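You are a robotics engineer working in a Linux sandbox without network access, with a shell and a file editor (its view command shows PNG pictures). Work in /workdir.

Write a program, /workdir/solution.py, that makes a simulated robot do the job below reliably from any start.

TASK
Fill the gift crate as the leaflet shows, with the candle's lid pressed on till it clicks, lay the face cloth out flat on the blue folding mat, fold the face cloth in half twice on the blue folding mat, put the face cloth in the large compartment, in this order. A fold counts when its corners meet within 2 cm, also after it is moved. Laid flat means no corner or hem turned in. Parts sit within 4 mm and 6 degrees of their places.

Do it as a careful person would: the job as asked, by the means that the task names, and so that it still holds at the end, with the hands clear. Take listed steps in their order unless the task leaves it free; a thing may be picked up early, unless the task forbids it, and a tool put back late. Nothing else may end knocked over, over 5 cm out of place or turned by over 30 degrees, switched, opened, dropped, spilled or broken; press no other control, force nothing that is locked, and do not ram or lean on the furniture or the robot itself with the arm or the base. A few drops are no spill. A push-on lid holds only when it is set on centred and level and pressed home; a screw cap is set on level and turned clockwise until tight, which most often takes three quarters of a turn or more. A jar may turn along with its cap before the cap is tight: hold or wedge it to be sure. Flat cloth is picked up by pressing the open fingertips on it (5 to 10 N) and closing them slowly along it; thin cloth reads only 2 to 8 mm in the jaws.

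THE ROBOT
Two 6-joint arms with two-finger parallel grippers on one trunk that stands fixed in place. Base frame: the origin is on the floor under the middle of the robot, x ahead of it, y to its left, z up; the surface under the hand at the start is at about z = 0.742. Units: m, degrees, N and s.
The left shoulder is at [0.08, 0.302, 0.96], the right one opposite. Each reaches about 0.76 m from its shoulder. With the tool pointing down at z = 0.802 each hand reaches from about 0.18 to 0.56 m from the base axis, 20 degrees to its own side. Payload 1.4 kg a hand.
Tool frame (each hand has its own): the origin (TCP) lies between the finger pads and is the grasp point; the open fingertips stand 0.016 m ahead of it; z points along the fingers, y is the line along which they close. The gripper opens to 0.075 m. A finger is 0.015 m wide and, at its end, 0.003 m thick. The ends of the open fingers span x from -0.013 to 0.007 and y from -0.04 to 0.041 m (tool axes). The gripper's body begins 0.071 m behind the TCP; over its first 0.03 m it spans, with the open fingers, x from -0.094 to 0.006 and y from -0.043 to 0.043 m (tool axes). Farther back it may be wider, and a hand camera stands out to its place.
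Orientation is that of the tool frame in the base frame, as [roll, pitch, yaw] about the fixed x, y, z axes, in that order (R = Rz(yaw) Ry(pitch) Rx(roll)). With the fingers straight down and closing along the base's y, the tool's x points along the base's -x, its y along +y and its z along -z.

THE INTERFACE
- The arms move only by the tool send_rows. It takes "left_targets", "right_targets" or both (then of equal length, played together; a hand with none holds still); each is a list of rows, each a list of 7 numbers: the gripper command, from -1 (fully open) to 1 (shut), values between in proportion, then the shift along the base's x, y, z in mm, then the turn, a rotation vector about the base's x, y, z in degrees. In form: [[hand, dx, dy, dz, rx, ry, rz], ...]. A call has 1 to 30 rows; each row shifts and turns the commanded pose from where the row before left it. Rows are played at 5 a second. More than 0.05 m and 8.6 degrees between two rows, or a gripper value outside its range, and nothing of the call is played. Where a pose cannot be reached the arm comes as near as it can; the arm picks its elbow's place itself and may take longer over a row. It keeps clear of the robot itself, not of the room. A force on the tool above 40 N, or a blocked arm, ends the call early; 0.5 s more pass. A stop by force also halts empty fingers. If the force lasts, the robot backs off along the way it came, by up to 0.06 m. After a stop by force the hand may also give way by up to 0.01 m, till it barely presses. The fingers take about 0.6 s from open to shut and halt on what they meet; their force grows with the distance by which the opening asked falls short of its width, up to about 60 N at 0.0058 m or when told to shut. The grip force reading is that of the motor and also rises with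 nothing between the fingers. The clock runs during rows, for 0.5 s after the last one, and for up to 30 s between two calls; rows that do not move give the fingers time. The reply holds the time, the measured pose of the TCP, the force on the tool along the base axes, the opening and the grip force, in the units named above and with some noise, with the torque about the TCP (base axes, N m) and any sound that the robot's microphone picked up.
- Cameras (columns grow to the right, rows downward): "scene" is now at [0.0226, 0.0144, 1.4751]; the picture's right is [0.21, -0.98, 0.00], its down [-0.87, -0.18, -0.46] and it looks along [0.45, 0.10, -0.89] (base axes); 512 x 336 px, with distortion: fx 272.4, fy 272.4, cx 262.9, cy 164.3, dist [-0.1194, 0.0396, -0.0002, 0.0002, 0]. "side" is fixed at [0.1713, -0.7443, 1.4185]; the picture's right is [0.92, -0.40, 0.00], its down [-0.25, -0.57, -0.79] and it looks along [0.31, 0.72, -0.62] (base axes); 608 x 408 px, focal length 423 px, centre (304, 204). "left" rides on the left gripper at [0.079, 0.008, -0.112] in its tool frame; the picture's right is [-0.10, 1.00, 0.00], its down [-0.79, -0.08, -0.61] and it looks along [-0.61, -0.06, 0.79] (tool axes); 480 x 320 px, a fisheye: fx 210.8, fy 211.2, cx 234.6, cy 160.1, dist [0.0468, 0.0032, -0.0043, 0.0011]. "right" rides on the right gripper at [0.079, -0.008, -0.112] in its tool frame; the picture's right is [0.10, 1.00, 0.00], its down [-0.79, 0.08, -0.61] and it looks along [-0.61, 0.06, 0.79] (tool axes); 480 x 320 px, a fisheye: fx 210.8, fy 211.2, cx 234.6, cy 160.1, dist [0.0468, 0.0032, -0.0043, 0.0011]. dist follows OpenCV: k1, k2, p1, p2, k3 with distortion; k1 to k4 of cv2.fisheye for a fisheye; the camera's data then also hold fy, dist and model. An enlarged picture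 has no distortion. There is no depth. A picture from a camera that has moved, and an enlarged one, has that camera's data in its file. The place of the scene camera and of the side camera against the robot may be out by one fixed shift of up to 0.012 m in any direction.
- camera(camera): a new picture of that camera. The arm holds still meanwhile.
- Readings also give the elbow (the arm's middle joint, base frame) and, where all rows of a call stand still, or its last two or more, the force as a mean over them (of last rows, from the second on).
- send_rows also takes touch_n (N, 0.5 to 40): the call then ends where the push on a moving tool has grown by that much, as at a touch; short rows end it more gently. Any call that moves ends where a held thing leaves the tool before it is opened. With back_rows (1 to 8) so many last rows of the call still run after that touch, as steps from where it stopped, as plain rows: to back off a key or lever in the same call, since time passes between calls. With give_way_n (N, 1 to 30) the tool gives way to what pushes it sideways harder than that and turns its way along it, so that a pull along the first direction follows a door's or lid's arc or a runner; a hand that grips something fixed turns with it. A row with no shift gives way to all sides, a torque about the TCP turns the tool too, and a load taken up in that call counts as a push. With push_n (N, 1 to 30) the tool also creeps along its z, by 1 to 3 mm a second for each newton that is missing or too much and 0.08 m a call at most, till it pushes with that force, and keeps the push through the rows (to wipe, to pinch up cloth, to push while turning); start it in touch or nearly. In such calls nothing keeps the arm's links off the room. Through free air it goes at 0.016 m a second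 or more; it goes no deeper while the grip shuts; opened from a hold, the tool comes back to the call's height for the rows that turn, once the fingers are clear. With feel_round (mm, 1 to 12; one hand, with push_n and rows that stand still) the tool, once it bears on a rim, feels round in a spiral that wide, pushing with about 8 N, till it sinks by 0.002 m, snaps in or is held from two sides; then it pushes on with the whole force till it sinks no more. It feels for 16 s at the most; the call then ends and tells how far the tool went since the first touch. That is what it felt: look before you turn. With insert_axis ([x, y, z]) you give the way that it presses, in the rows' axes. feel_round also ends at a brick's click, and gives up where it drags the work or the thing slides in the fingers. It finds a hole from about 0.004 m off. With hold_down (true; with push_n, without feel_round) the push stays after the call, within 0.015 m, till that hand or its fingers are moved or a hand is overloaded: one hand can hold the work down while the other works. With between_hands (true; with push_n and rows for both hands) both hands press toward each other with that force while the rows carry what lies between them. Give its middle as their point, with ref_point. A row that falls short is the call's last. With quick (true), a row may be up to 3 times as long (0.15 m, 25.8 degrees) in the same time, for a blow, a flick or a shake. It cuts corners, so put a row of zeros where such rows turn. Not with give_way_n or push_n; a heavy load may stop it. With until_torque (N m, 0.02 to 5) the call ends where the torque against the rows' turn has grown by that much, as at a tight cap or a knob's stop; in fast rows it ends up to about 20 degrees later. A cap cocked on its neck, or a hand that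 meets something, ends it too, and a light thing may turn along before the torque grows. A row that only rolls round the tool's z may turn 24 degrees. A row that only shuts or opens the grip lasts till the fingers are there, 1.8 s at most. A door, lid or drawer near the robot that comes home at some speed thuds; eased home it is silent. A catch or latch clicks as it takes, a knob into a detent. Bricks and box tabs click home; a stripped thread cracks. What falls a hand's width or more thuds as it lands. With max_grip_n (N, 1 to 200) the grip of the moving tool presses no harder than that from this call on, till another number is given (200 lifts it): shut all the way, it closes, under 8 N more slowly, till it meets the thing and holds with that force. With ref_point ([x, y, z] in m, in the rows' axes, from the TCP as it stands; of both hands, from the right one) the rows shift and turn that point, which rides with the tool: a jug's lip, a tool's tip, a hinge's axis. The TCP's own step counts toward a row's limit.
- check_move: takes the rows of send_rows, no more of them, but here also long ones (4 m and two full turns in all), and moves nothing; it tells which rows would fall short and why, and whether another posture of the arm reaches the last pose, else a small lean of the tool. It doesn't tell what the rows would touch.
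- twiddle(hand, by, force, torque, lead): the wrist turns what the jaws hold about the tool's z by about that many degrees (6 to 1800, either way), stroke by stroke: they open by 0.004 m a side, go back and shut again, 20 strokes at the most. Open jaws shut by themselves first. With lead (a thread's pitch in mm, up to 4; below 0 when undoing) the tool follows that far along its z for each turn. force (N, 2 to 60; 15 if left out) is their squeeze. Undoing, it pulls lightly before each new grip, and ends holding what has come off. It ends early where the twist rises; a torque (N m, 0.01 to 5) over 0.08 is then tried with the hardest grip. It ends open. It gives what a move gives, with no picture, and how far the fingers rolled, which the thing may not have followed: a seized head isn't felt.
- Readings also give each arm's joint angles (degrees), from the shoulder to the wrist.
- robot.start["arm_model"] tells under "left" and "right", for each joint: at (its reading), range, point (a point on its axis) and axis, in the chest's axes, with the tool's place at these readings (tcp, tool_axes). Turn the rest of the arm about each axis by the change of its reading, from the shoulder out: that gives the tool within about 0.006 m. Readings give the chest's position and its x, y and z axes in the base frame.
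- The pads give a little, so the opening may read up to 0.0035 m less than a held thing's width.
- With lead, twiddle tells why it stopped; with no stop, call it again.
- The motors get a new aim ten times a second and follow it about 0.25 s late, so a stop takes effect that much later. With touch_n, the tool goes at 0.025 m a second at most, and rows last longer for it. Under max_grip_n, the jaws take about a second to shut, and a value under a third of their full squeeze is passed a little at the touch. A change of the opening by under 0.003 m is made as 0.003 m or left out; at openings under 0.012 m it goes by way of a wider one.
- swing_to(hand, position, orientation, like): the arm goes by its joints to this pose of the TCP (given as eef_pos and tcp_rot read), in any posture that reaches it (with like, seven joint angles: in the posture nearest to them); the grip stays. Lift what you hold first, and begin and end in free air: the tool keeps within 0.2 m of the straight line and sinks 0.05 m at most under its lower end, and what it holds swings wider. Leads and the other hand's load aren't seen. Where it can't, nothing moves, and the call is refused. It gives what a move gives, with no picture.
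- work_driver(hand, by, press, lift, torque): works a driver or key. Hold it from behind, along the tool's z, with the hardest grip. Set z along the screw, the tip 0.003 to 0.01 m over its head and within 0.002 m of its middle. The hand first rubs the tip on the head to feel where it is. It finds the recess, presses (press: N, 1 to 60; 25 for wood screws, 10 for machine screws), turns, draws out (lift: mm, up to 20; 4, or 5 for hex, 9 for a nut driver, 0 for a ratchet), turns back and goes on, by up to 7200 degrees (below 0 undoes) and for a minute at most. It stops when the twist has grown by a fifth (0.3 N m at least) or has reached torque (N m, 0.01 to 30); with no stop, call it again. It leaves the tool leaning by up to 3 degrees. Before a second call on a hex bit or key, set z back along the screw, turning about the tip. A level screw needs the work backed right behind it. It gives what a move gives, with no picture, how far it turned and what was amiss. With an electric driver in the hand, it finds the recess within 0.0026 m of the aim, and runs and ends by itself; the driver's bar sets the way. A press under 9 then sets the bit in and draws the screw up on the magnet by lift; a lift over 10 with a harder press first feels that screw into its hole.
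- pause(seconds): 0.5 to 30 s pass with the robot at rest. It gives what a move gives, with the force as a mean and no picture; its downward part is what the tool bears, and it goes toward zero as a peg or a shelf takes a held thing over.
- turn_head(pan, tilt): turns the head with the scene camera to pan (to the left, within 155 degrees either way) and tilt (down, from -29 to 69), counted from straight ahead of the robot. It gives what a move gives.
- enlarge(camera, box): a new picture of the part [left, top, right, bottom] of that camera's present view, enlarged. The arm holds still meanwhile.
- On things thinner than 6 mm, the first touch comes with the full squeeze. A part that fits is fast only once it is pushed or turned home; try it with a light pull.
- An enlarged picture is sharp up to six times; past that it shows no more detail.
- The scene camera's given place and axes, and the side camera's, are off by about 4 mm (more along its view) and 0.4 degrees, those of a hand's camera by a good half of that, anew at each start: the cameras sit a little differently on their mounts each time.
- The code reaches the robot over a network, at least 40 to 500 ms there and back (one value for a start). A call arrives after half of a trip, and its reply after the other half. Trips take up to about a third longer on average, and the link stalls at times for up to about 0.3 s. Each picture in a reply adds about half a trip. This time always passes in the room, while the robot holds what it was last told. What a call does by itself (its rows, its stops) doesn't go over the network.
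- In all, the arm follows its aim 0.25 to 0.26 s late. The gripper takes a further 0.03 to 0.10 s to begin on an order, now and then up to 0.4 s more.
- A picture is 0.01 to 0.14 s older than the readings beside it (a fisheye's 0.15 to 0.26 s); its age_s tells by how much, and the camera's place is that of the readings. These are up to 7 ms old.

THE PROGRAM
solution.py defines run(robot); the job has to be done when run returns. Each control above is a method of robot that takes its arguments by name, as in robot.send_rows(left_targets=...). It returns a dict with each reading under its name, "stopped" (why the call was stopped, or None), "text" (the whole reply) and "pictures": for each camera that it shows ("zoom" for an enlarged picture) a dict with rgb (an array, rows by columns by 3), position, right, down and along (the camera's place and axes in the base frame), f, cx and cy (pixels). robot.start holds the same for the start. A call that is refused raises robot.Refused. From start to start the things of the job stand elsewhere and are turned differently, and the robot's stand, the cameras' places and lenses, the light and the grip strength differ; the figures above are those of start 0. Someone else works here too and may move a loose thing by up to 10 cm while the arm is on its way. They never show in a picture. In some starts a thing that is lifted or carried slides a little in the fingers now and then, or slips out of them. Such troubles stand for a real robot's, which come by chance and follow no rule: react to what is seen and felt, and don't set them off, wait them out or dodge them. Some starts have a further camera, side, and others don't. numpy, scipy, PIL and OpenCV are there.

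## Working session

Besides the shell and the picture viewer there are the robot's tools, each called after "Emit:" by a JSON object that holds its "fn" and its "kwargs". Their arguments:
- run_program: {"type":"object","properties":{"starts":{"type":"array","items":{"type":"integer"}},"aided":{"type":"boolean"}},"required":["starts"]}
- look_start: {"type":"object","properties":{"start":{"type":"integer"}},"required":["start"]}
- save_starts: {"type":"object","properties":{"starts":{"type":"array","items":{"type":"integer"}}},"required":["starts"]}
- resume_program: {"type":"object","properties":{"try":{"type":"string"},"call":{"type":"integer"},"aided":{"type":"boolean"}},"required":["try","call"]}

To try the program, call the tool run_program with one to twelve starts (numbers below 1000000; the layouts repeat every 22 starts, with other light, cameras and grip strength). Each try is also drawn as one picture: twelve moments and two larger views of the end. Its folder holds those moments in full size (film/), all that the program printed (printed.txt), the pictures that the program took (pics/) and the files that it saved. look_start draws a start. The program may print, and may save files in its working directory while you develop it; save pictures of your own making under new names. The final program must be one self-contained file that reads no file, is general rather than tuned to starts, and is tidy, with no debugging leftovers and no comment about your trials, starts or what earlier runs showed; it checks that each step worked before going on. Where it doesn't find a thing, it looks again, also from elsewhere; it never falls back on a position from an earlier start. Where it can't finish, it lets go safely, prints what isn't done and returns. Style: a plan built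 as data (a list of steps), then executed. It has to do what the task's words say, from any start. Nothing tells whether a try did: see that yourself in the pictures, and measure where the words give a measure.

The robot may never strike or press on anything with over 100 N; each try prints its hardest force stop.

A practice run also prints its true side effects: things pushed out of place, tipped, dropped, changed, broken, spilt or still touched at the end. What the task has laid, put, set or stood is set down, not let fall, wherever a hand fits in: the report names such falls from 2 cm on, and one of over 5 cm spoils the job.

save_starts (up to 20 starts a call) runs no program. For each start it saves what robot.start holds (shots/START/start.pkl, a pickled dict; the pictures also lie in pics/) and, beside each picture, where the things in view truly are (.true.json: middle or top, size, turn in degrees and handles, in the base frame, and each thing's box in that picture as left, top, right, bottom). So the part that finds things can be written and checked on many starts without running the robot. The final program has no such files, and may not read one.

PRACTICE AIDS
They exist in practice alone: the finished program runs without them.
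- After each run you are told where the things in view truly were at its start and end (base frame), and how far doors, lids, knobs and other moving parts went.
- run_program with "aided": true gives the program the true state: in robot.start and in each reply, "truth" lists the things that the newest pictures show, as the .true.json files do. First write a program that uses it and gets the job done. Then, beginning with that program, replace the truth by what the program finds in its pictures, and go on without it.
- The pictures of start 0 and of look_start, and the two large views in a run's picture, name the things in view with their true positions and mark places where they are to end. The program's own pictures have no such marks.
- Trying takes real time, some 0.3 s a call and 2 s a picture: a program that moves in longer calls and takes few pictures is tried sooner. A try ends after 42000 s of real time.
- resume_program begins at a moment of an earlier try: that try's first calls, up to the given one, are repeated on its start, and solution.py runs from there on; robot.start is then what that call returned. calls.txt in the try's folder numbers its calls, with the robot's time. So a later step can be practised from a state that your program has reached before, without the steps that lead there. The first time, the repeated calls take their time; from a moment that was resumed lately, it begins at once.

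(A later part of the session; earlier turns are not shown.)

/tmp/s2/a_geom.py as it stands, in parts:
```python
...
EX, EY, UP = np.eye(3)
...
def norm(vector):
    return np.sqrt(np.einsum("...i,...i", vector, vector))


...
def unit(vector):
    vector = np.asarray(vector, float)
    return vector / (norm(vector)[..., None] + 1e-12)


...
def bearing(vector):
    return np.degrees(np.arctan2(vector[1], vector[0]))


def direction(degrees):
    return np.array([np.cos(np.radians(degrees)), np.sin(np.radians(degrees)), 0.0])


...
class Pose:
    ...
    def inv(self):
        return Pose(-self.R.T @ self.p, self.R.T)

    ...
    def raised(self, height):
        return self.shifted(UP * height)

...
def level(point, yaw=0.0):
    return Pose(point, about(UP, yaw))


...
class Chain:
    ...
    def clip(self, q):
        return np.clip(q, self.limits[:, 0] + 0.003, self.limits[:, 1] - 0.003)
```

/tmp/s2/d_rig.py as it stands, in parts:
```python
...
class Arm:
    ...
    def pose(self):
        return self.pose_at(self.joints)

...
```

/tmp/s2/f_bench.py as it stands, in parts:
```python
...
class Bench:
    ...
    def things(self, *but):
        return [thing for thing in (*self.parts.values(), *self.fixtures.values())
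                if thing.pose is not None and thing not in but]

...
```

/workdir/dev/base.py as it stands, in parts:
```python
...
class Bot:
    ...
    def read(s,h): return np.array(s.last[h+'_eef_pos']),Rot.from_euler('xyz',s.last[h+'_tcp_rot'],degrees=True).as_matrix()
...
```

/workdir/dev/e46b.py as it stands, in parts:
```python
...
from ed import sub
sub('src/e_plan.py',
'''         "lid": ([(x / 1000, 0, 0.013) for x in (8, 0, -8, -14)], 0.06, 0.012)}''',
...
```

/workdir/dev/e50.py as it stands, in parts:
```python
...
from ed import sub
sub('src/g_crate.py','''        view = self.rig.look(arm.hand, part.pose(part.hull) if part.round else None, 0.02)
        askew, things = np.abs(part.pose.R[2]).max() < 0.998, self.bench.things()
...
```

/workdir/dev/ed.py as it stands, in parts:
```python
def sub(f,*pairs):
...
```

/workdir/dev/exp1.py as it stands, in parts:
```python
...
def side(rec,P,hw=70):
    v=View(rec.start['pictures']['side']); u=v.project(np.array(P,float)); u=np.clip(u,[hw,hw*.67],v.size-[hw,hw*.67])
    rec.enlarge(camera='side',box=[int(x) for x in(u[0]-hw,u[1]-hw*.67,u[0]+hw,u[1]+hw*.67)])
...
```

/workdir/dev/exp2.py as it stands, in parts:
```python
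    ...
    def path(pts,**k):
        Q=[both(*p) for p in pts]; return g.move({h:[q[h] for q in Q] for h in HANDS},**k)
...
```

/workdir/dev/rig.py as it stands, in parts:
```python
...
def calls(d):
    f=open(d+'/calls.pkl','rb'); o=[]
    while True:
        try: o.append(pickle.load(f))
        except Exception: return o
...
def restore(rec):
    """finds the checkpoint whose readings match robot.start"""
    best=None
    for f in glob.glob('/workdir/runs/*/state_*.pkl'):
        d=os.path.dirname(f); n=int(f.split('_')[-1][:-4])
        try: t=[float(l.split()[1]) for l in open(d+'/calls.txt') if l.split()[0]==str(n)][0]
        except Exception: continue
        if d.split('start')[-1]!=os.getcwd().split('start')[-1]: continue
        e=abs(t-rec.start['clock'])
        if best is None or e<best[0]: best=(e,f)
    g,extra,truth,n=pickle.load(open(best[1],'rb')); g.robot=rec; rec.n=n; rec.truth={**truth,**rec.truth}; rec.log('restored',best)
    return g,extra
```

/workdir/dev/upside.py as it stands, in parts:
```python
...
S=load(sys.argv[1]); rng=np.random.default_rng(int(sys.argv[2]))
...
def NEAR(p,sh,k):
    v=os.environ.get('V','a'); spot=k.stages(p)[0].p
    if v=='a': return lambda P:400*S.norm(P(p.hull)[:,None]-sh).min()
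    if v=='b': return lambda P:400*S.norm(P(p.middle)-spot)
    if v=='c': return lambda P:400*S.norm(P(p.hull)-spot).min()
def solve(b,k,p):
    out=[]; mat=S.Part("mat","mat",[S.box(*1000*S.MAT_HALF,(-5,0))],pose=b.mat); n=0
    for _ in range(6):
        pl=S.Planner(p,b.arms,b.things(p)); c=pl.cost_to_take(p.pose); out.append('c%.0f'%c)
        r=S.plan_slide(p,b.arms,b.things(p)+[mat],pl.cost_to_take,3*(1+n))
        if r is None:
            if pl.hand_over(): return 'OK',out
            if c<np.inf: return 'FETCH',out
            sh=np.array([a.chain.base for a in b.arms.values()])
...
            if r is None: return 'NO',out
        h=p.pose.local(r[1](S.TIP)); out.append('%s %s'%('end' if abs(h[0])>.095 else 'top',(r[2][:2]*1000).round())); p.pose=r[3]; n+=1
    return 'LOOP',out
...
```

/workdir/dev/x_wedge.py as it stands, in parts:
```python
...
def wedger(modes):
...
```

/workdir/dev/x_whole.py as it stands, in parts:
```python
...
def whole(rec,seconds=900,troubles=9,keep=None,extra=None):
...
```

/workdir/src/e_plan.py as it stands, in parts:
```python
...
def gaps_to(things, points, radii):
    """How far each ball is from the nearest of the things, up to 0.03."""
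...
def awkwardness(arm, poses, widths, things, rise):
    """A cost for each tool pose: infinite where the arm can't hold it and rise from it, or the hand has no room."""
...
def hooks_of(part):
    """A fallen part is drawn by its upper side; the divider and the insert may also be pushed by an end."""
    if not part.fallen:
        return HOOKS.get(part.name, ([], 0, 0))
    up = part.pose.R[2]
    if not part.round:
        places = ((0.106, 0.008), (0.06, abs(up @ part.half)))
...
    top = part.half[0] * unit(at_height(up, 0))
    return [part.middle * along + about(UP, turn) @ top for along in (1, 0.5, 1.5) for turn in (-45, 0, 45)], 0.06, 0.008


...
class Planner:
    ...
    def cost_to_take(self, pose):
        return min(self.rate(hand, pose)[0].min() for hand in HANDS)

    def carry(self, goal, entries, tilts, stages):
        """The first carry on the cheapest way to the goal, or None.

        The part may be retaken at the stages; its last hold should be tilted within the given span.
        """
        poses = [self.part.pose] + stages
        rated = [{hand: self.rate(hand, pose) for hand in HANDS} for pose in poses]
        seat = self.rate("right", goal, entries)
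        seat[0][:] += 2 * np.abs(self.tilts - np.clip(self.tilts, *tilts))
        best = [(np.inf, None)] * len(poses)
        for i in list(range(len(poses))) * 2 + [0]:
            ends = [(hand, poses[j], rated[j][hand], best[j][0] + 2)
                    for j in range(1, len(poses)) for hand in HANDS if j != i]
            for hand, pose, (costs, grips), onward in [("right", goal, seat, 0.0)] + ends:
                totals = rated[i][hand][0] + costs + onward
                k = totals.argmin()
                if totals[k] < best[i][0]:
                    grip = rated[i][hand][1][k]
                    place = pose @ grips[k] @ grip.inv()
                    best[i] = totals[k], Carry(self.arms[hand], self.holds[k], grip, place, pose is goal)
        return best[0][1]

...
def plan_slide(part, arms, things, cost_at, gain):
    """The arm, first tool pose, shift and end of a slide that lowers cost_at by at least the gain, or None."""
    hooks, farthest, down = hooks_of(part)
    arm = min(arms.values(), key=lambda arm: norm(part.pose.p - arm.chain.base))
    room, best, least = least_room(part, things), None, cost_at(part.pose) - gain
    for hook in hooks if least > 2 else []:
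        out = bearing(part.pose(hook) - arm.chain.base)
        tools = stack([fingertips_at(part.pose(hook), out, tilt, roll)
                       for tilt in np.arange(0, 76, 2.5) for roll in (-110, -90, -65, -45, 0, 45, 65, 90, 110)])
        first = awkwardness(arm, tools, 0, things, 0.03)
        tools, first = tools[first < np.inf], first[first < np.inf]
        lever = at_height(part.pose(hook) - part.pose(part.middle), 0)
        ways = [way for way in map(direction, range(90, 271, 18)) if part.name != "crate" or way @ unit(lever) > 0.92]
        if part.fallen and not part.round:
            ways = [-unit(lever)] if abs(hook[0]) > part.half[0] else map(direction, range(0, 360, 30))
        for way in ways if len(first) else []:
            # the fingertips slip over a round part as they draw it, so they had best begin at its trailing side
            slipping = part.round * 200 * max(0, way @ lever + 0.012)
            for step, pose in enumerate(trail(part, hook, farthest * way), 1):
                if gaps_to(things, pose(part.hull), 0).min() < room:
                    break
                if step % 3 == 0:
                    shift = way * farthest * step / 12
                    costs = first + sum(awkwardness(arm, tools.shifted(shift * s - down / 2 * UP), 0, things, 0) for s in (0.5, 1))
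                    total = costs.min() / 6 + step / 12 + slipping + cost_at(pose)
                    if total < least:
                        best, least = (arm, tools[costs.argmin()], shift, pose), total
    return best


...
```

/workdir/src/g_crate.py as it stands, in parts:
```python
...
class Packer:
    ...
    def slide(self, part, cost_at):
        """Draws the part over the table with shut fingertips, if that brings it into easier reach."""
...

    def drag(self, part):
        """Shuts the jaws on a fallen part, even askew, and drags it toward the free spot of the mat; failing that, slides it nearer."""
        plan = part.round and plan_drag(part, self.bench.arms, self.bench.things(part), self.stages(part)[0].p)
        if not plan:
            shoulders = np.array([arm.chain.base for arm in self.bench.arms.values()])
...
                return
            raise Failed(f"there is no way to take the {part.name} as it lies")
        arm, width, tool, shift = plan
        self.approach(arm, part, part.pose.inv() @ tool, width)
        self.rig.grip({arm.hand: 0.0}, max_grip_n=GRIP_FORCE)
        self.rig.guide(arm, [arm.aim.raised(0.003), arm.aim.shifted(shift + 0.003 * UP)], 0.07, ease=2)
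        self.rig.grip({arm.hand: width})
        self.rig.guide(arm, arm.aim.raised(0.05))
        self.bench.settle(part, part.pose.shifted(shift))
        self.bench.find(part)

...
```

View /workdir/view/a.png

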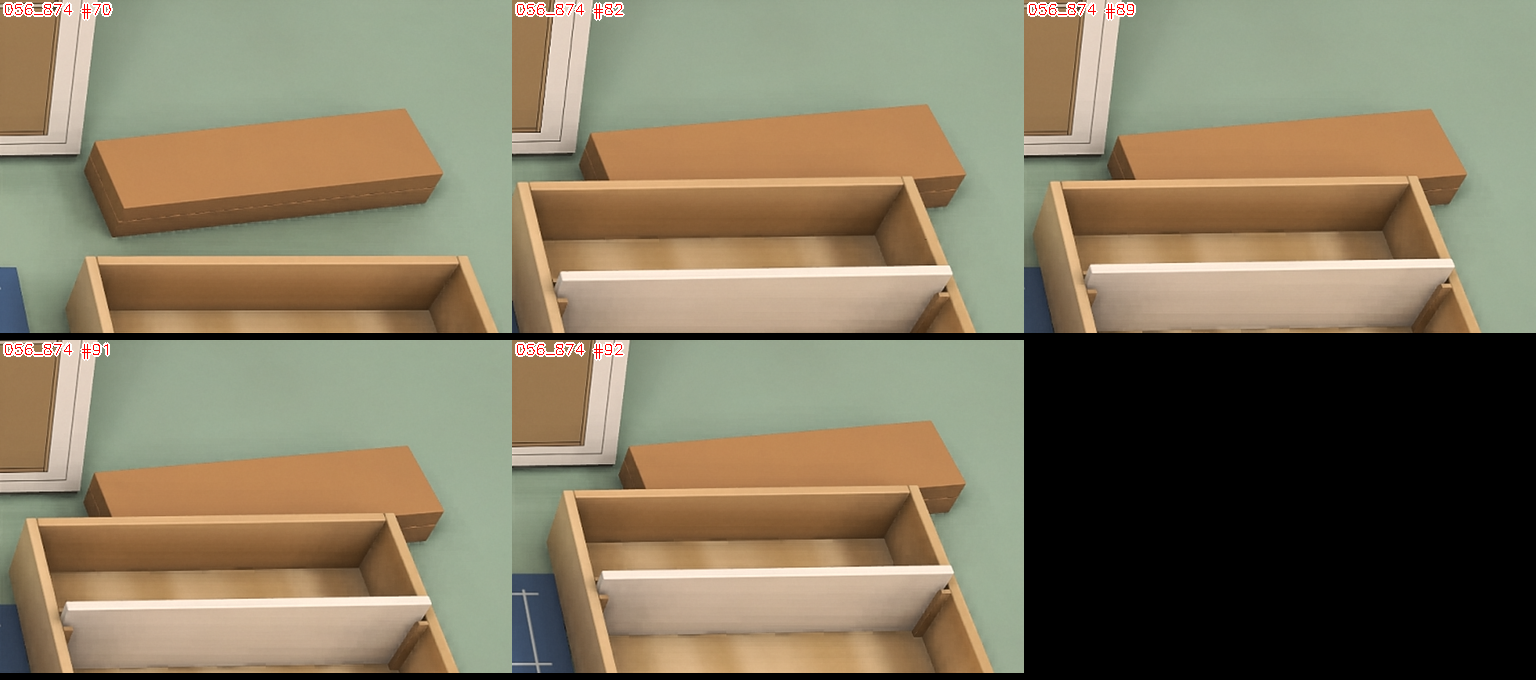

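```bash
cd /workdir; python3 - <<'EOF'
import sys; sys.path.insert(0,'dev')
from ed import sub
sub('src/e_plan.py',
'''    """A fallen part is drawn by its upper side; the divider and the insert may also be pushed by an end."""''',
'''    """A fallen divider or insert is pushed by an end or a side, a fallen round part is drawn by its upper side."""''',
'''        places = ((0.106, 0.008), (0.06, abs(up @ part.half)))
        return [part.middle + side * x * EX + z * up for x, z in places for side in (-1, 1)], 0.28, 0.012
''',
'''        across = np.cross(up, EX)
        beside = abs(across @ part.half) + 0.014
        places = [(x, y) for side in (-1, 1) for x, y in ((side * 0.106, 0), (0.06, side * beside), (-0.06, side * beside))]
        return [part.middle + x * EX + y * across for x, y in places], 0.16, 0.004
''',
'''        first = awkwardness(arm, tools, 0, things, 0.03)
''','''        pushed = part.fallen and not part.round
        first = awkwardness(arm, tools.raised(0.004), 0, things + [part], 0.03) if pushed else awkwardness(arm, tools, 0, things, 0.03)
''',
'''        if part.fallen and not part.round:
            ways = [-unit(lever)] if abs(hook[0]) > part.half[0] else map(direction, range(0, 360, 30))
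''','''        if pushed:
            inward = bearing(part.pose(np.clip(hook, part.middle - part.half, part.middle + part.half)) - part.pose(hook))
            ways = [direction(inward + turn) for turn in (-25, 0, 25)]
''')
EOF
sed -i "s/'end' if abs(h\[0\])>.095 else 'top'/'end' if abs(h[0])>.095 else 'side'/" dev/upside.py
rm -rf /tmp/s2; cp -r src /tmp/s2; sed -i 's/in places\], 0.16, 0.004/in places], 0.24, 0.004/' /tmp/s2/e_plan.py; cd dev
(V=a timeout 550 python3 upside.py /workdir/src 1 44 > /tmp/u_a.txt 2>&1 &); V=a timeout 550 python3 upside.py /tmp/s2 1 44 > /tmp/u_c.txt 2>&1; sleep 25; for f in a c; do head -1 /tmp/u_$f.txt; grep near /tmp/u_$f.txt; grep -c OK /tmp/u_$f.txt; echo; done;  grep FETCH /tmp/u_?.txt
```

```text
16 [ 0.7 -0.3] yaw 85 roll 180 NO ['cinf', 'near', 'side [-38. -14.]', 'cinf', 'near'] 7s
16 [ 0.7 -0.3] yaw 85 roll 180 NO ['cinf', 'near', 'side [-38. -14.]', 'cinf', 'near'] 7s
9 [ 0.71 -0.14] yaw 70 roll 180 NO ['cinf', 'near'] 3s
13 [ 0.75 -0.39] yaw 81 roll 180 OK ['cinf', 'near', 'end [  32. -116.]', 'cinf', 'side [ 32. -73.]', 'c9'] 7s
21 [ 0.69 -0.17] yaw 66 roll 180 NO ['cinf', 'near'] 3s
3 [ 0.68 -0.06] yaw 85 roll 180 NO ['cinf', 'near'] 3s
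6 [ 0.74 -0.15] yaw 90 roll 180 NO ['cinf', 'near'] 3s
10 [ 0.74 -0.47] yaw 92 roll 180 OK ['cinf', 'near', 'side [ 37. -16.]', 'cinf', 'side [-53. -60.]', 'c6'] 7s
16 [ 0.74 -0.57] yaw 48 roll 180 NO ['cinf', 'near'] 3s
13 [ 0.69 -0.57] yaw 68 roll 180 OK ['cinf', 'near', 'end [ -5. 120.]', 'cinf', 'side [ 15. -79.]', 'c2'] 7s
38

16 [ 0.7 -0.3] yaw 85 roll 180 NO ['cinf', 'near', 'end [-21.  56.]', 'cinf', 'near'] 7s
16 [ 0.7 -0.3] yaw 85 roll 180 NO ['cinf', 'near', 'end [-21.  56.]', 'cinf', 'near'] 7s
9 [ 0.71 -0.14] yaw 70 roll 180 NO ['cinf', 'near'] 3s
13 [ 0.75 -0.39] yaw 81 roll 180 OK ['cinf', 'near', 'end [  32. -116.]', 'cinf', 'side [ 45. -39.]', 'c5'] 7s
21 [ 0.69 -0.17] yaw 66 roll 180 NO ['cinf', 'near'] 3s
3 [ 0.68 -0.06] yaw 85 roll 180 NO ['cinf', 'near'] 3s
6 [ 0.74 -0.15] yaw 90 roll 180 NO ['cinf', 'near'] 3s
3 [0.63 0.01] yaw 90 roll 90 OK ['cinf', 'near', 'end [  -0. -180.]', 'cinf', 'side [109. -51.]', 'c0'] 7s
16 [ 0.74 -0.57] yaw 48 roll 180 NO ['cinf', 'near'] 3s
38
```

```bash
cd /workdir/dev; python3 - <<'EOF'
s=open('upside.py').read()
s=s.replace("    if v=='b':","""    th=k.bench.things(p)
    if v=='d': return lambda P:400*(S.norm(P(p.hull)[:,None]-sh).min()-2*S.gaps_to(th,P([p.middle]),.09)[0])
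    if v=='e': return lambda P:400*(S.norm(P(p.middle)-sh).min()-2*S.gaps_to(th,P([p.middle]),.09)[0])
    if v=='b':""")
open('upside.py','w').write(s)
EOF
(V=d timeout 550 python3 upside.py /workdir/src 1 44 > /tmp/u_a.txt 2>&1 &); V=e timeout 550 python3 upside.py /workdir/src 1 44 > /tmp/u_c.txt 2>&1; sleep 25; for f in a c; do grep "near\|Error" /tmp/u_$f.txt; grep -c OK /tmp/u_$f.txt; echo; done;  grep FETCH /tmp/u_?.txt
```

```text
16 [ 0.7 -0.3] yaw 85 roll 180 NO ['cinf', 'near', 'side [-38. -14.]', 'cinf', 'near'] 8s
9 [ 0.71 -0.14] yaw 70 roll 180 NO ['cinf', 'near'] 3s
13 [ 0.75 -0.39] yaw 81 roll 180 OK ['cinf', 'near', 'side [ 33. -23.]', 'cinf', 'end [ -35. -156.]', 'c5'] 8s
21 [ 0.69 -0.17] yaw 66 roll 180 NO ['cinf', 'near'] 4s
3 [ 0.68 -0.06] yaw 85 roll 180 NO ['cinf', 'near'] 3s
6 [ 0.74 -0.15] yaw 90 roll 180 OK ['cinf', 'near', 'end [   0. -120.]', 'cinf', 'side [-72. -34.]', 'c5'] 8s
10 [ 0.74 -0.47] yaw 92 roll 180 OK ['cinf', 'near', 'side [ 37. -16.]', 'cinf', 'side [-53. -60.]', 'c6'] 8s
16 [ 0.74 -0.57] yaw 48 roll 180 NO ['cinf', 'near'] 4s
13 [ 0.69 -0.57] yaw 68 roll 180 OK ['cinf', 'near', 'side [ 54. -59.]', 'cinf', 'side [-75. -27.]', 'c1'] 9s
39

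16 [ 0.7 -0.3] yaw 85 roll 180 NO ['cinf', 'near', 'end [ -3. -40.]', 'cinf', 'near'] 9s
9 [ 0.71 -0.14] yaw 70 roll 180 NO ['cinf', 'near'] 4s
13 [ 0.75 -0.39] yaw 81 roll 180 NO ['cinf', 'near'] 4s
21 [ 0.69 -0.17] yaw 66 roll 180 NO ['cinf', 'near', 'side [-26.  30.]', 'cinf', 'near'] 7s
3 [ 0.68 -0.06] yaw 85 roll 180 NO ['cinf', 'near'] 3s
6 [ 0.74 -0.15] yaw 90 roll 180 OK ['cinf', 'near', 'end [   0. -120.]', 'cinf', 'side [-72. -34.]', 'c5'] 7s
10 [ 0.74 -0.47] yaw 92 roll 180 NO ['cinf', 'near'] 4s
16 [ 0.74 -0.57] yaw 48 roll 180 NO ['cinf', 'near'] 4s
13 [ 0.69 -0.57] yaw 68 roll 180 NO ['cinf', 'near'] 5s
36
```

```bash
cd /workdir; python3 - <<'EOF'
import sys; sys.path.insert(0,'dev')
from ed import sub
sub('src/e_plan.py',
'''    def carry(self, goal, entries, tilts, stages):''',
'''    def cost_once_turned(self, pose):
        """How hard it is to take the long part after it has been swung about one of its ends, where there is room for that."""
        ends = [level(pose(self.part.middle + side * self.part.half * EX)) for side in (-1, 1)]
        swung = [end @ level((0, 0, 0), turn) @ end.inv() @ pose for end in ends for turn in (-40, 40)]
        return min((self.cost_to_take(pose) for pose in swung if gaps_to(self.things, pose(self.part.hull), 0).min() > 0.01), default=np.inf)

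    def carry(self, goal, entries, tilts, stages):''')
s=open('dev/upside.py').read()
s=s.replace("""            sh=np.array([a.chain.base for a in b.arms.values()])
            r=S.plan_slide(p,b.arms,b.things(p)+[mat],NEAR(p,sh,k),3*(1+n)); out.append('near')""","""            sh=np.array([a.chain.base for a in b.arms.values()])
            r=S.plan_slide(p,b.arms,b.things(p)+[mat],pl.cost_once_turned,3*(1+n)); out.append('near')
            if r is None: r=S.plan_slide(p,b.arms,b.things(p)+[mat],NEAR(p,sh,k),3*(1+n)); out.append('near2')""")
open('dev/upside.py','w').write(s)
EOF
cd dev; (V=a timeout 550 python3 upside.py /workdir/src 2 44 > /tmp/u_a.txt 2>&1 &); V=a timeout 550 python3 upside.py /workdir/src 1 44 > /tmp/u_c.txt 2>&1; sleep 25; for f in a c; do grep "near\|Error" /tmp/u_$f.txt; grep -c OK /tmp/u_$f.txt; echo; done;  grep FETCH /tmp/u_?.txt
```

```text
16 [ 0.7 -0.3] yaw 85 roll 180 NO ['cinf', 'near', 'end [ 10. 120.]', 'cinf', 'near', 'near2'] 8s
21 [ 0.69 -0.28] yaw 106 roll 90 OK ['cinf', 'near', 'end [ 11. -38.]', 'cinf', 'side [77. 23.]', 'c1'] 8s
1 [ 0.7  -0.34] yaw 56 roll 180 NO ['cinf', 'near', 'near2'] 3s
13 [ 0.72 -0.43] yaw 85 roll 90 OK ['cinf', 'near', 'end [ -14. -159.]', 'cinf', 'end [ -80. -139.]', 'c2'] 8s
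1 [ 0.71 -0.19] yaw 72 roll 90 NO ['cinf', 'near', 'near2'] 3s
9 [ 0.67 -0.29] yaw 101 roll 180 NO ['cinf', 'near', 'near2'] 4s
40

16 [ 0.7 -0.3] yaw 85 roll 180 NO ['cinf', 'near', 'end [ 10. 120.]', 'cinf', 'near', 'near2'] 8s
9 [ 0.71 -0.14] yaw 70 roll 180 NO ['cinf', 'near', 'near2'] 3s
13 [ 0.75 -0.39] yaw 81 roll 180 OK ['cinf', 'near', 'end [  32. -116.]', 'cinf', 'side [ 32. -73.]', 'c9'] 7s
21 [ 0.69 -0.17] yaw 66 roll 180 NO ['cinf', 'near', 'near2'] 3s
3 [ 0.68 -0.06] yaw 85 roll 180 NO ['cinf', 'near', 'near2'] 3s
6 [ 0.74 -0.15] yaw 90 roll 180 NO ['cinf', 'near', 'end [-0. 40.]', 'cinf', 'near', 'near2'] 6s
10 [ 0.74 -0.47] yaw 92 roll 180 OK ['cinf', 'near', 'end [-32. -73.]', 'cinf', 'side [-84. -86.]', 'c2'] 7s
16 [ 0.74 -0.57] yaw 48 roll 180 NO ['cinf', 'near', 'near2'] 4s
13 [ 0.69 -0.57] yaw 68 roll 180 OK ['cinf', 'near', 'end [ -61. -148.]', 'cinf', 'end [-118. -108.]', 'c7'] 8s
38
```

```bash
cd /workdir; python3 - <<'EOF'
import sys; sys.path.insert(0,'dev')
from ed import sub
s=open('src/e_plan.py').read(); i=s.index('    def cost_once_turned'); j=s.index('    def carry(self, goal'); open('src/e_plan.py','w').write(s[:i]+s[j:])
s=open('dev/upside.py').read()
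s=s.replace("""            r=S.plan_slide(p,b.arms,b.things(p)+[mat],pl.cost_once_turned,3*(1+n)); out.append('near')
            if r is None: r=""","""            r=""").replace("near2","near")
s=s.replace("    if v=='b':","""    lf=[t for t in th if t.name=='leaflet']
    if v=='f': return lambda P:400*(S.norm(P(p.hull)[:,None]-sh).min()-2*S.gaps_to(lf,P([p.middle]),.12)[0])
    if v=='g': return lambda P:400*(S.norm(P(p.middle)-sh).min()-S.gaps_to(lf,P([p.middle]),.15)[0])
    if v=='b':""")
open('dev/upside.py','w').write(s)
EOF
cd dev; (V=f timeout 550 python3 upside.py /workdir/src 1 44 > /tmp/u_a.txt 2>&1 &); V=f timeout 550 python3 upside.py /workdir/src 2 44 > /tmp/u_c.txt 2>&1; sleep 25; for f in a c; do grep "near\|Error" /tmp/u_$f.txt; grep -c OK /tmp/u_$f.txt; echo; done;  grep FETCH /tmp/u_?.txt
```

```text
16 [ 0.7 -0.3] yaw 85 roll 180 OK ['cinf', 'near', 'end [ -14. -159.]', 'cinf', 'side [113.  41.]', 'c5'] 7s
9 [ 0.71 -0.14] yaw 70 roll 180 NO ['cinf', 'near'] 3s
13 [ 0.75 -0.39] yaw 81 roll 180 OK ['cinf', 'near', 'end [  32. -116.]', 'cinf', 'side [ 32. -73.]', 'c9'] 6s
21 [ 0.69 -0.17] yaw 66 roll 180 NO ['cinf', 'near', 'end [-30. -26.]', 'cinf', 'near'] 6s
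3 [ 0.68 -0.06] yaw 85 roll 180 NO ['cinf', 'near'] 3s
6 [ 0.74 -0.15] yaw 90 roll 180 OK ['cinf', 'near', 'end [   1. -160.]', 'cinf', 'near', 'side [-40.  -0.]', 'cinf', 'side [80. -8.]', 'c3'] 11s
10 [ 0.74 -0.47] yaw 92 roll 180 OK ['cinf', 'near', 'side [ 37. -16.]', 'cinf', 'side [-53. -60.]', 'c6'] 7s
16 [ 0.74 -0.57] yaw 48 roll 180 NO ['cinf', 'near'] 3s
13 [ 0.69 -0.57] yaw 68 roll 180 OK ['cinf', 'near', 'end [ -5. 120.]', 'cinf', 'side [ 15. -79.]', 'c2'] 7s
40

16 [ 0.7 -0.3] yaw 85 roll 180 OK ['cinf', 'near', 'end [ -14. -159.]', 'cinf', 'side [113.  41.]', 'c5'] 7s
21 [ 0.69 -0.28] yaw 106 roll 90 OK ['cinf', 'near', 'end [ 106. -120.]', 'cinf', 'side [ 44. -67.]', 'c1'] 7s
1 [ 0.7  -0.34] yaw 56 roll 180 NO ['cinf', 'near', 'side [-33.  22.]', 'cinf', 'near', 'end [-26. -31.]', 'cinf', 'near', 'end [-21. -34.]', 'cinf', 'near'] 12s
13 [ 0.72 -0.43] yaw 85 roll 90 OK ['cinf', 'near', 'end [ -60. -104.]', 'cinf', 'side [36. 18.]', 'c2'] 7s
1 [ 0.71 -0.19] yaw 72 roll 90 NO ['cinf', 'near'] 3s
9 [ 0.67 -0.29] yaw 101 roll 180 NO ['cinf', 'near', 'end [  7. -39.]', 'cinf', 'near'] 7s
41
```

```bash
cd /workdir; python3 - <<'EOF'
import sys; sys.path.insert(0,'dev')
from ed import sub
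sub('src/g_crate.py',
'''            shoulders = np.array([arm.chain.base for arm in self.bench.arms.values()])
            if self.slide(part, lambda pose: 400 * norm(pose(part.hull)[:, None] - shoulders).min()):
''','''            if self.slide(part, partial(self.remoteness, part)):
''',
'''    def drag(self, part):''','''    def remoteness(self, part, pose):
        """A cost for a part that lies far from both shoulders, or so near the leaflet that it can't be turned."""
        shoulders = np.array([arm.chain.base for arm in self.bench.arms.values()])
        leaflets = [thing for thing in self.bench.things() if thing.name == "leaflet"]
        return 400 * norm(pose(part.hull)[:, None] - shoulders).min() - 800 * gaps_to(leaflets, pose([part.middle]), 0.12)[0]

    def drag(self, part):''')
EOF
cp dev/stub.py solution.py
```

```text
(no output)
```

Emit:
{"fn": "resume_program", "kwargs": {"try": "runs/055_start874", "call": 77, "aided": true}}

```text
start 874: the program ran to its end; ended at 302 s after 94 calls; force stops 0; side effects: none; picture: runs/057_start874/film.png
truly, at the start (base frame, m): crate divider middle [0.441, -0.536, 0.771], turned 16.0 degrees; cork insert middle [0.72, -0.48, 0.753], turned 91.0 degrees; shower gel bottle middle [0.628, 0.219, 0.781], turned 54.0 degrees; lotion bottle middle [0.685, 0.044, 0.781], turned 51.0 degrees; lip balm stick middle [0.568, 0.139, 0.774], turned 83.0 degrees; bath salts jar middle [0.55, 0.219, 0.771], turned 166.0 degrees; travel candle middle [0.668, 0.104, 0.762], turned -144.0 degrees; candle lid middle [0.722, 0.223, 0.746], turned 1.0 degrees; face cloth middle [0.352, 0.164, 0.761], its own corners [[0.389, 0.231, 0.747], [0.3, 0.182, 0.743], [0.311, 0.024, 0.744], [0.451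, 0.208, 0.744]], 33% lying open; blue folding mat top [0.48, -0.085, 0.742], turned -90.0 degrees; large compartment top [0.445, -0.38, 0.745], turned -90.0 degrees; gift crate middle [0.48, -0.38, 0.763], turned -90.0 degrees
truly, at the end (base frame, m): crate divider middle [0.545, -0.379, 0.772], turned -90.0 degrees; cork insert middle [0.583, -0.381, 0.759], turned -90.0 degrees; shower gel bottle middle [0.628, 0.219, 0.781], turned 54.0 degrees; lotion bottle middle [0.685, 0.044, 0.781], turned 51.0 degrees; lip balm stick middle [0.568, 0.139, 0.774], turned 83.0 degrees; bath salts jar middle [0.55, 0.219, 0.771], turned 166.0 degrees; travel candle middle [0.668, 0.104, 0.762], turned -144.0 degrees; candle lid middle [0.722, 0.223, 0.746], turned 1.0 degrees; face cloth middle [0.352, 0.164, 0.761], its own corners [[0.389, 0.231, 0.747], [0.3, 0.182, 0.743], [0.311, 0.024, 0.744], [0.451, 0.208, 0.744]], 33% lying open; blue folding mat top [0.48, -0.085, 0.742], turned -90.0 degrees; large compartment top [0.445, -0.38, 0.745], turned -90.0 degrees; divider holder middle [0.441, -0.538, 0.748], turned 16.0 degrees; gift crate middle [0.48, -0.38, 0.763], turned -90.0 degrees
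```

```bash
cd /workdir; cp dev/fallback_052.py solution.py; grep "SLIDE\|PRINT\|PICK\|STAND\|HOME\|SEAT\|SET_DOWN" runs/057_start874/log.txt | cut -c1-170; cat > dev/moves.py <<'EOF'
import sys; sys.path.insert(0,'/workdir/dev')
from rig import *
last=None
for n,k,r in calls('/workdir/runs/'+sys.argv[1].replace('_','_start')):
    for t in r.get('truth',[]):
        if t['name']==sys.argv[2]:
            s=(np.round(t['centre'],3).tolist(),t['yaw'],t['tilt'])
            if s!=last: print(r['n'],s)
            last=s
EOF
python3 dev/moves.py 057_874 'cork insert' | head -12
```

```text
[54 113s]  SLIDE insert right [-106.    -3.6   13. ] [ 0.64  0.07 -0.77] [  20.5 -158.7    0. ] to [ 0.719 -0.492  0.765] -83
[62 147s]  SLIDE insert right [-57.7 -45.5  13.1] [ 0.78 -0.14 -0.61] [-39.   -9.1   0. ] to [ 0.717 -0.504  0.764] -58
[78 166s]  SLIDE insert right [-64.  -34.9  13. ] [ 0.81 -0.36 -0.46] [77.5 20.   0. ] to [ 0.722 -0.481  0.765] 145
[85 194s]  SLIDE insert right [57.1 42.2 13. ] [ 0.63 -0.1  -0.77] [-14.3 -37.4   0. ] to [ 0.734 -0.509  0.764] 147
[92 209s]  STAND_UP
[92 209s]  PICK insert right hd -30 tilt 50 -> hd -90 tilt -40 tip [29.5  0.  11. ] w 0.052 final False
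[105 242s]  SET_DOWN
[112 257s]  PICK insert right hd -50 tilt -0 -> hd 120 tilt -0 tip [ 4. -0. 12.] w 0.052 final False
[116 266s]  SET_DOWN
[121 276s]  PICK insert right hd 30 tilt 19 -> hd 0 tilt 20 tip [-8.  -0.2 16. ] w 0.032 final True
[125 285s]  SEAT
[138 302s] HOME insert [ 0.9  0.3 -0.1] {'centre': [0.583, -0.381, 0.759], 'yaw': -90.0, 'tilt': 0, 'foot_top_z': [0.746, 0.772]}
59 ([0.738, -0.486, 0.753], 103.0, 180)
60 ([0.739, -0.488, 0.753], 103.0, 180)
65 ([0.74, -0.488, 0.753], 103.0, 180)
66 ([0.702, -0.498, 0.753], 104.0, 180)
82 ([0.739, -0.475, 0.753], 133.0, 180)
89 ([0.736, -0.502, 0.753], 149.0, 180)
96 ([0.736, -0.504, 0.753], 151.0, 180)
97 ([0.425, 0.01, 0.87], 179.0, 92)
98 ([0.425, 0.01, 0.871], 179.0, 92)
99 ([0.426, 0.011, 0.879], 178.0, 91)
100 ([0.427, 0.011, 0.88], 178.0, 91)
102 ([0.428, 0.011, 0.881], 178.0, 91)
```

```bash
cd /workdir; python3 - <<'EOF'
import sys; sys.path.insert(0,'dev')
from ed import sub
sub('src/e_plan.py',
'''        pushed = part.fallen and not part.round
        first = awkwardness(arm, tools.raised(0.004), 0, things + [part], 0.03) if pushed else awkwardness(arm, tools, 0, things, 0.03)
''','''        first = awkwardness(arm, tools.raised(0.004 * pushed), 0, things + [part] * pushed, 0.03)
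''',
'''    hooks, farthest, down = hooks_of(part)
''','''    (hooks, farthest, down), pushed = hooks_of(part), bool(part.fallen) and not part.round
''')
EOF
sed -n '/^def hooks_of/,/^def roll_of/p;/^def plan_slide/,/^def plan_drag/p' src/e_plan.py; grep -n "def fallen" -A3 src/c_parts.py; cd dev; (L="range(0,22,2)" python3 mock.py 0 > /tmp/m0.txt 2>&1 &) ; L="range(1,22,2)" python3 mock.py 0 > /tmp/m1.txt 2>&1; sleep 15; grep -h "FAIL\|HIT\|Error\|PRINT" /tmp/m?.txt; grep -hc clock /tmp/m?.txt
cat > x.py <<'EOF'
from x_wedge import *
MODES={959:'A',981:'BA',1003:'EA',2015:'CA',946:'BA',947:'AA',949:'CA',952:'DA',967:'EA',962:'AB',955:'DB',956:'BC'}
@trial
def run(rec):
    whole(rec,700,10,(0,1,2,3,4,8),wedger(MODES.get(START,'A')))
EOF
cd ..; cp dev/stub.py solution.py
```

```text
def hooks_of(part):
    """A fallen divider or insert is pushed by an end or a side, a fallen round part is drawn by its upper side."""
    if not part.fallen:
        return HOOKS.get(part.name, ([], 0, 0))
    up = part.pose.R[2]
    if not part.round:
        across = np.cross(up, EX)
        beside = abs(across @ part.half) + 0.014
        places = [(x, y) for side in (-1, 1) for x, y in ((side * 0.106, 0), (0.06, side * beside), (-0.06, side * beside))]
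        return [part.middle + x * EX + y * across for x, y in places], 0.16, 0.004
    top = part.half[0] * unit(at_height(up, 0))
    return [part.middle * along + about(UP, turn) @ top for along in (1, 0.5, 1.5) for turn in (-45, 0, 45)], 0.06, 0.008


def roll_of(part):
def plan_slide(part, arms, things, cost_at, gain):
    """The arm, first tool pose, shift and end of a slide that lowers cost_at by at least the gain, or None."""
    (hooks, farthest, down), pushed = hooks_of(part), bool(part.fallen) and not part.round
    arm = min(arms.values(), key=lambda arm: norm(part.pose.p - arm.chain.base))
    room, best, least = least_room(part, things), None, cost_at(part.pose) - gain
    for hook in hooks if least > 2 else []:
        out = bearing(part.pose(hook) - arm.chain.base)
        tools = stack([fingertips_at(part.pose(hook), out, tilt, roll)
                       for tilt in np.arange(0, 76, 2.5) for roll in (-110, -90, -65, -45, 0, 45, 65, 90, 110)])
        first = awkwardness(arm, tools.raised(0.004 * pushed), 0, things + [part] * pushed, 0.03)
        tools, first = tools[first < np.inf], first[first < np.inf]
        lever = at_height(part.pose(hook) - part.pose(part.middle), 0)
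        ways = [way for way in map(direction, range(90, 271, 18)) if part.name != "crate" or way @ unit(lever) > 0.92]
        if pushed:
            inward = bearing(part.pose(np.clip(hook, part.middle - part.half, part.middle + part.half)) - part.pose(hook))
            ways = [direction(inward + turn) for turn in (-25, 0, 25)]
        for way in ways if len(first) else []:
            # the fingertips slip over a round part as they draw it, so they had best begin at its trailing side
            slipping = part.round * 200 * max(0, way @ lever + 0.012)
            for step, pose in enumerate(trail(part, hook, farthest * way), 1):
                if gaps_to(things, pose(part.hull), 0).min() < room:
                    break
                if step % 3 == 0:
                    shift = way * farthest * step / 12
                    costs = first + sum(awkwardness(arm, tools.shifted(shift * s - down / 2 * UP), 0, things, 0) for s in (0.5, 1))
                    total = costs.min() / 6 + step / 12 + slipping + cost_at(pose)
                    if total < least:
                        best, least = (arm, tools[costs.argmin()], shift, pose), total
    return best


def plan_drag(part, arms, things, spot):
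93:    def fallen(self):
94-        return self.pose.lean > 45
95-
96-    def distance(self, points):
15 [42 85] HIT left leaflet [0.0178] [0.03] -0.0029188314767022655
FAILED the lid does not sit in its place
TypeError: Folder.by_top_corners() missing 1 required positional argument: 'bite'
11
11
0
0
```

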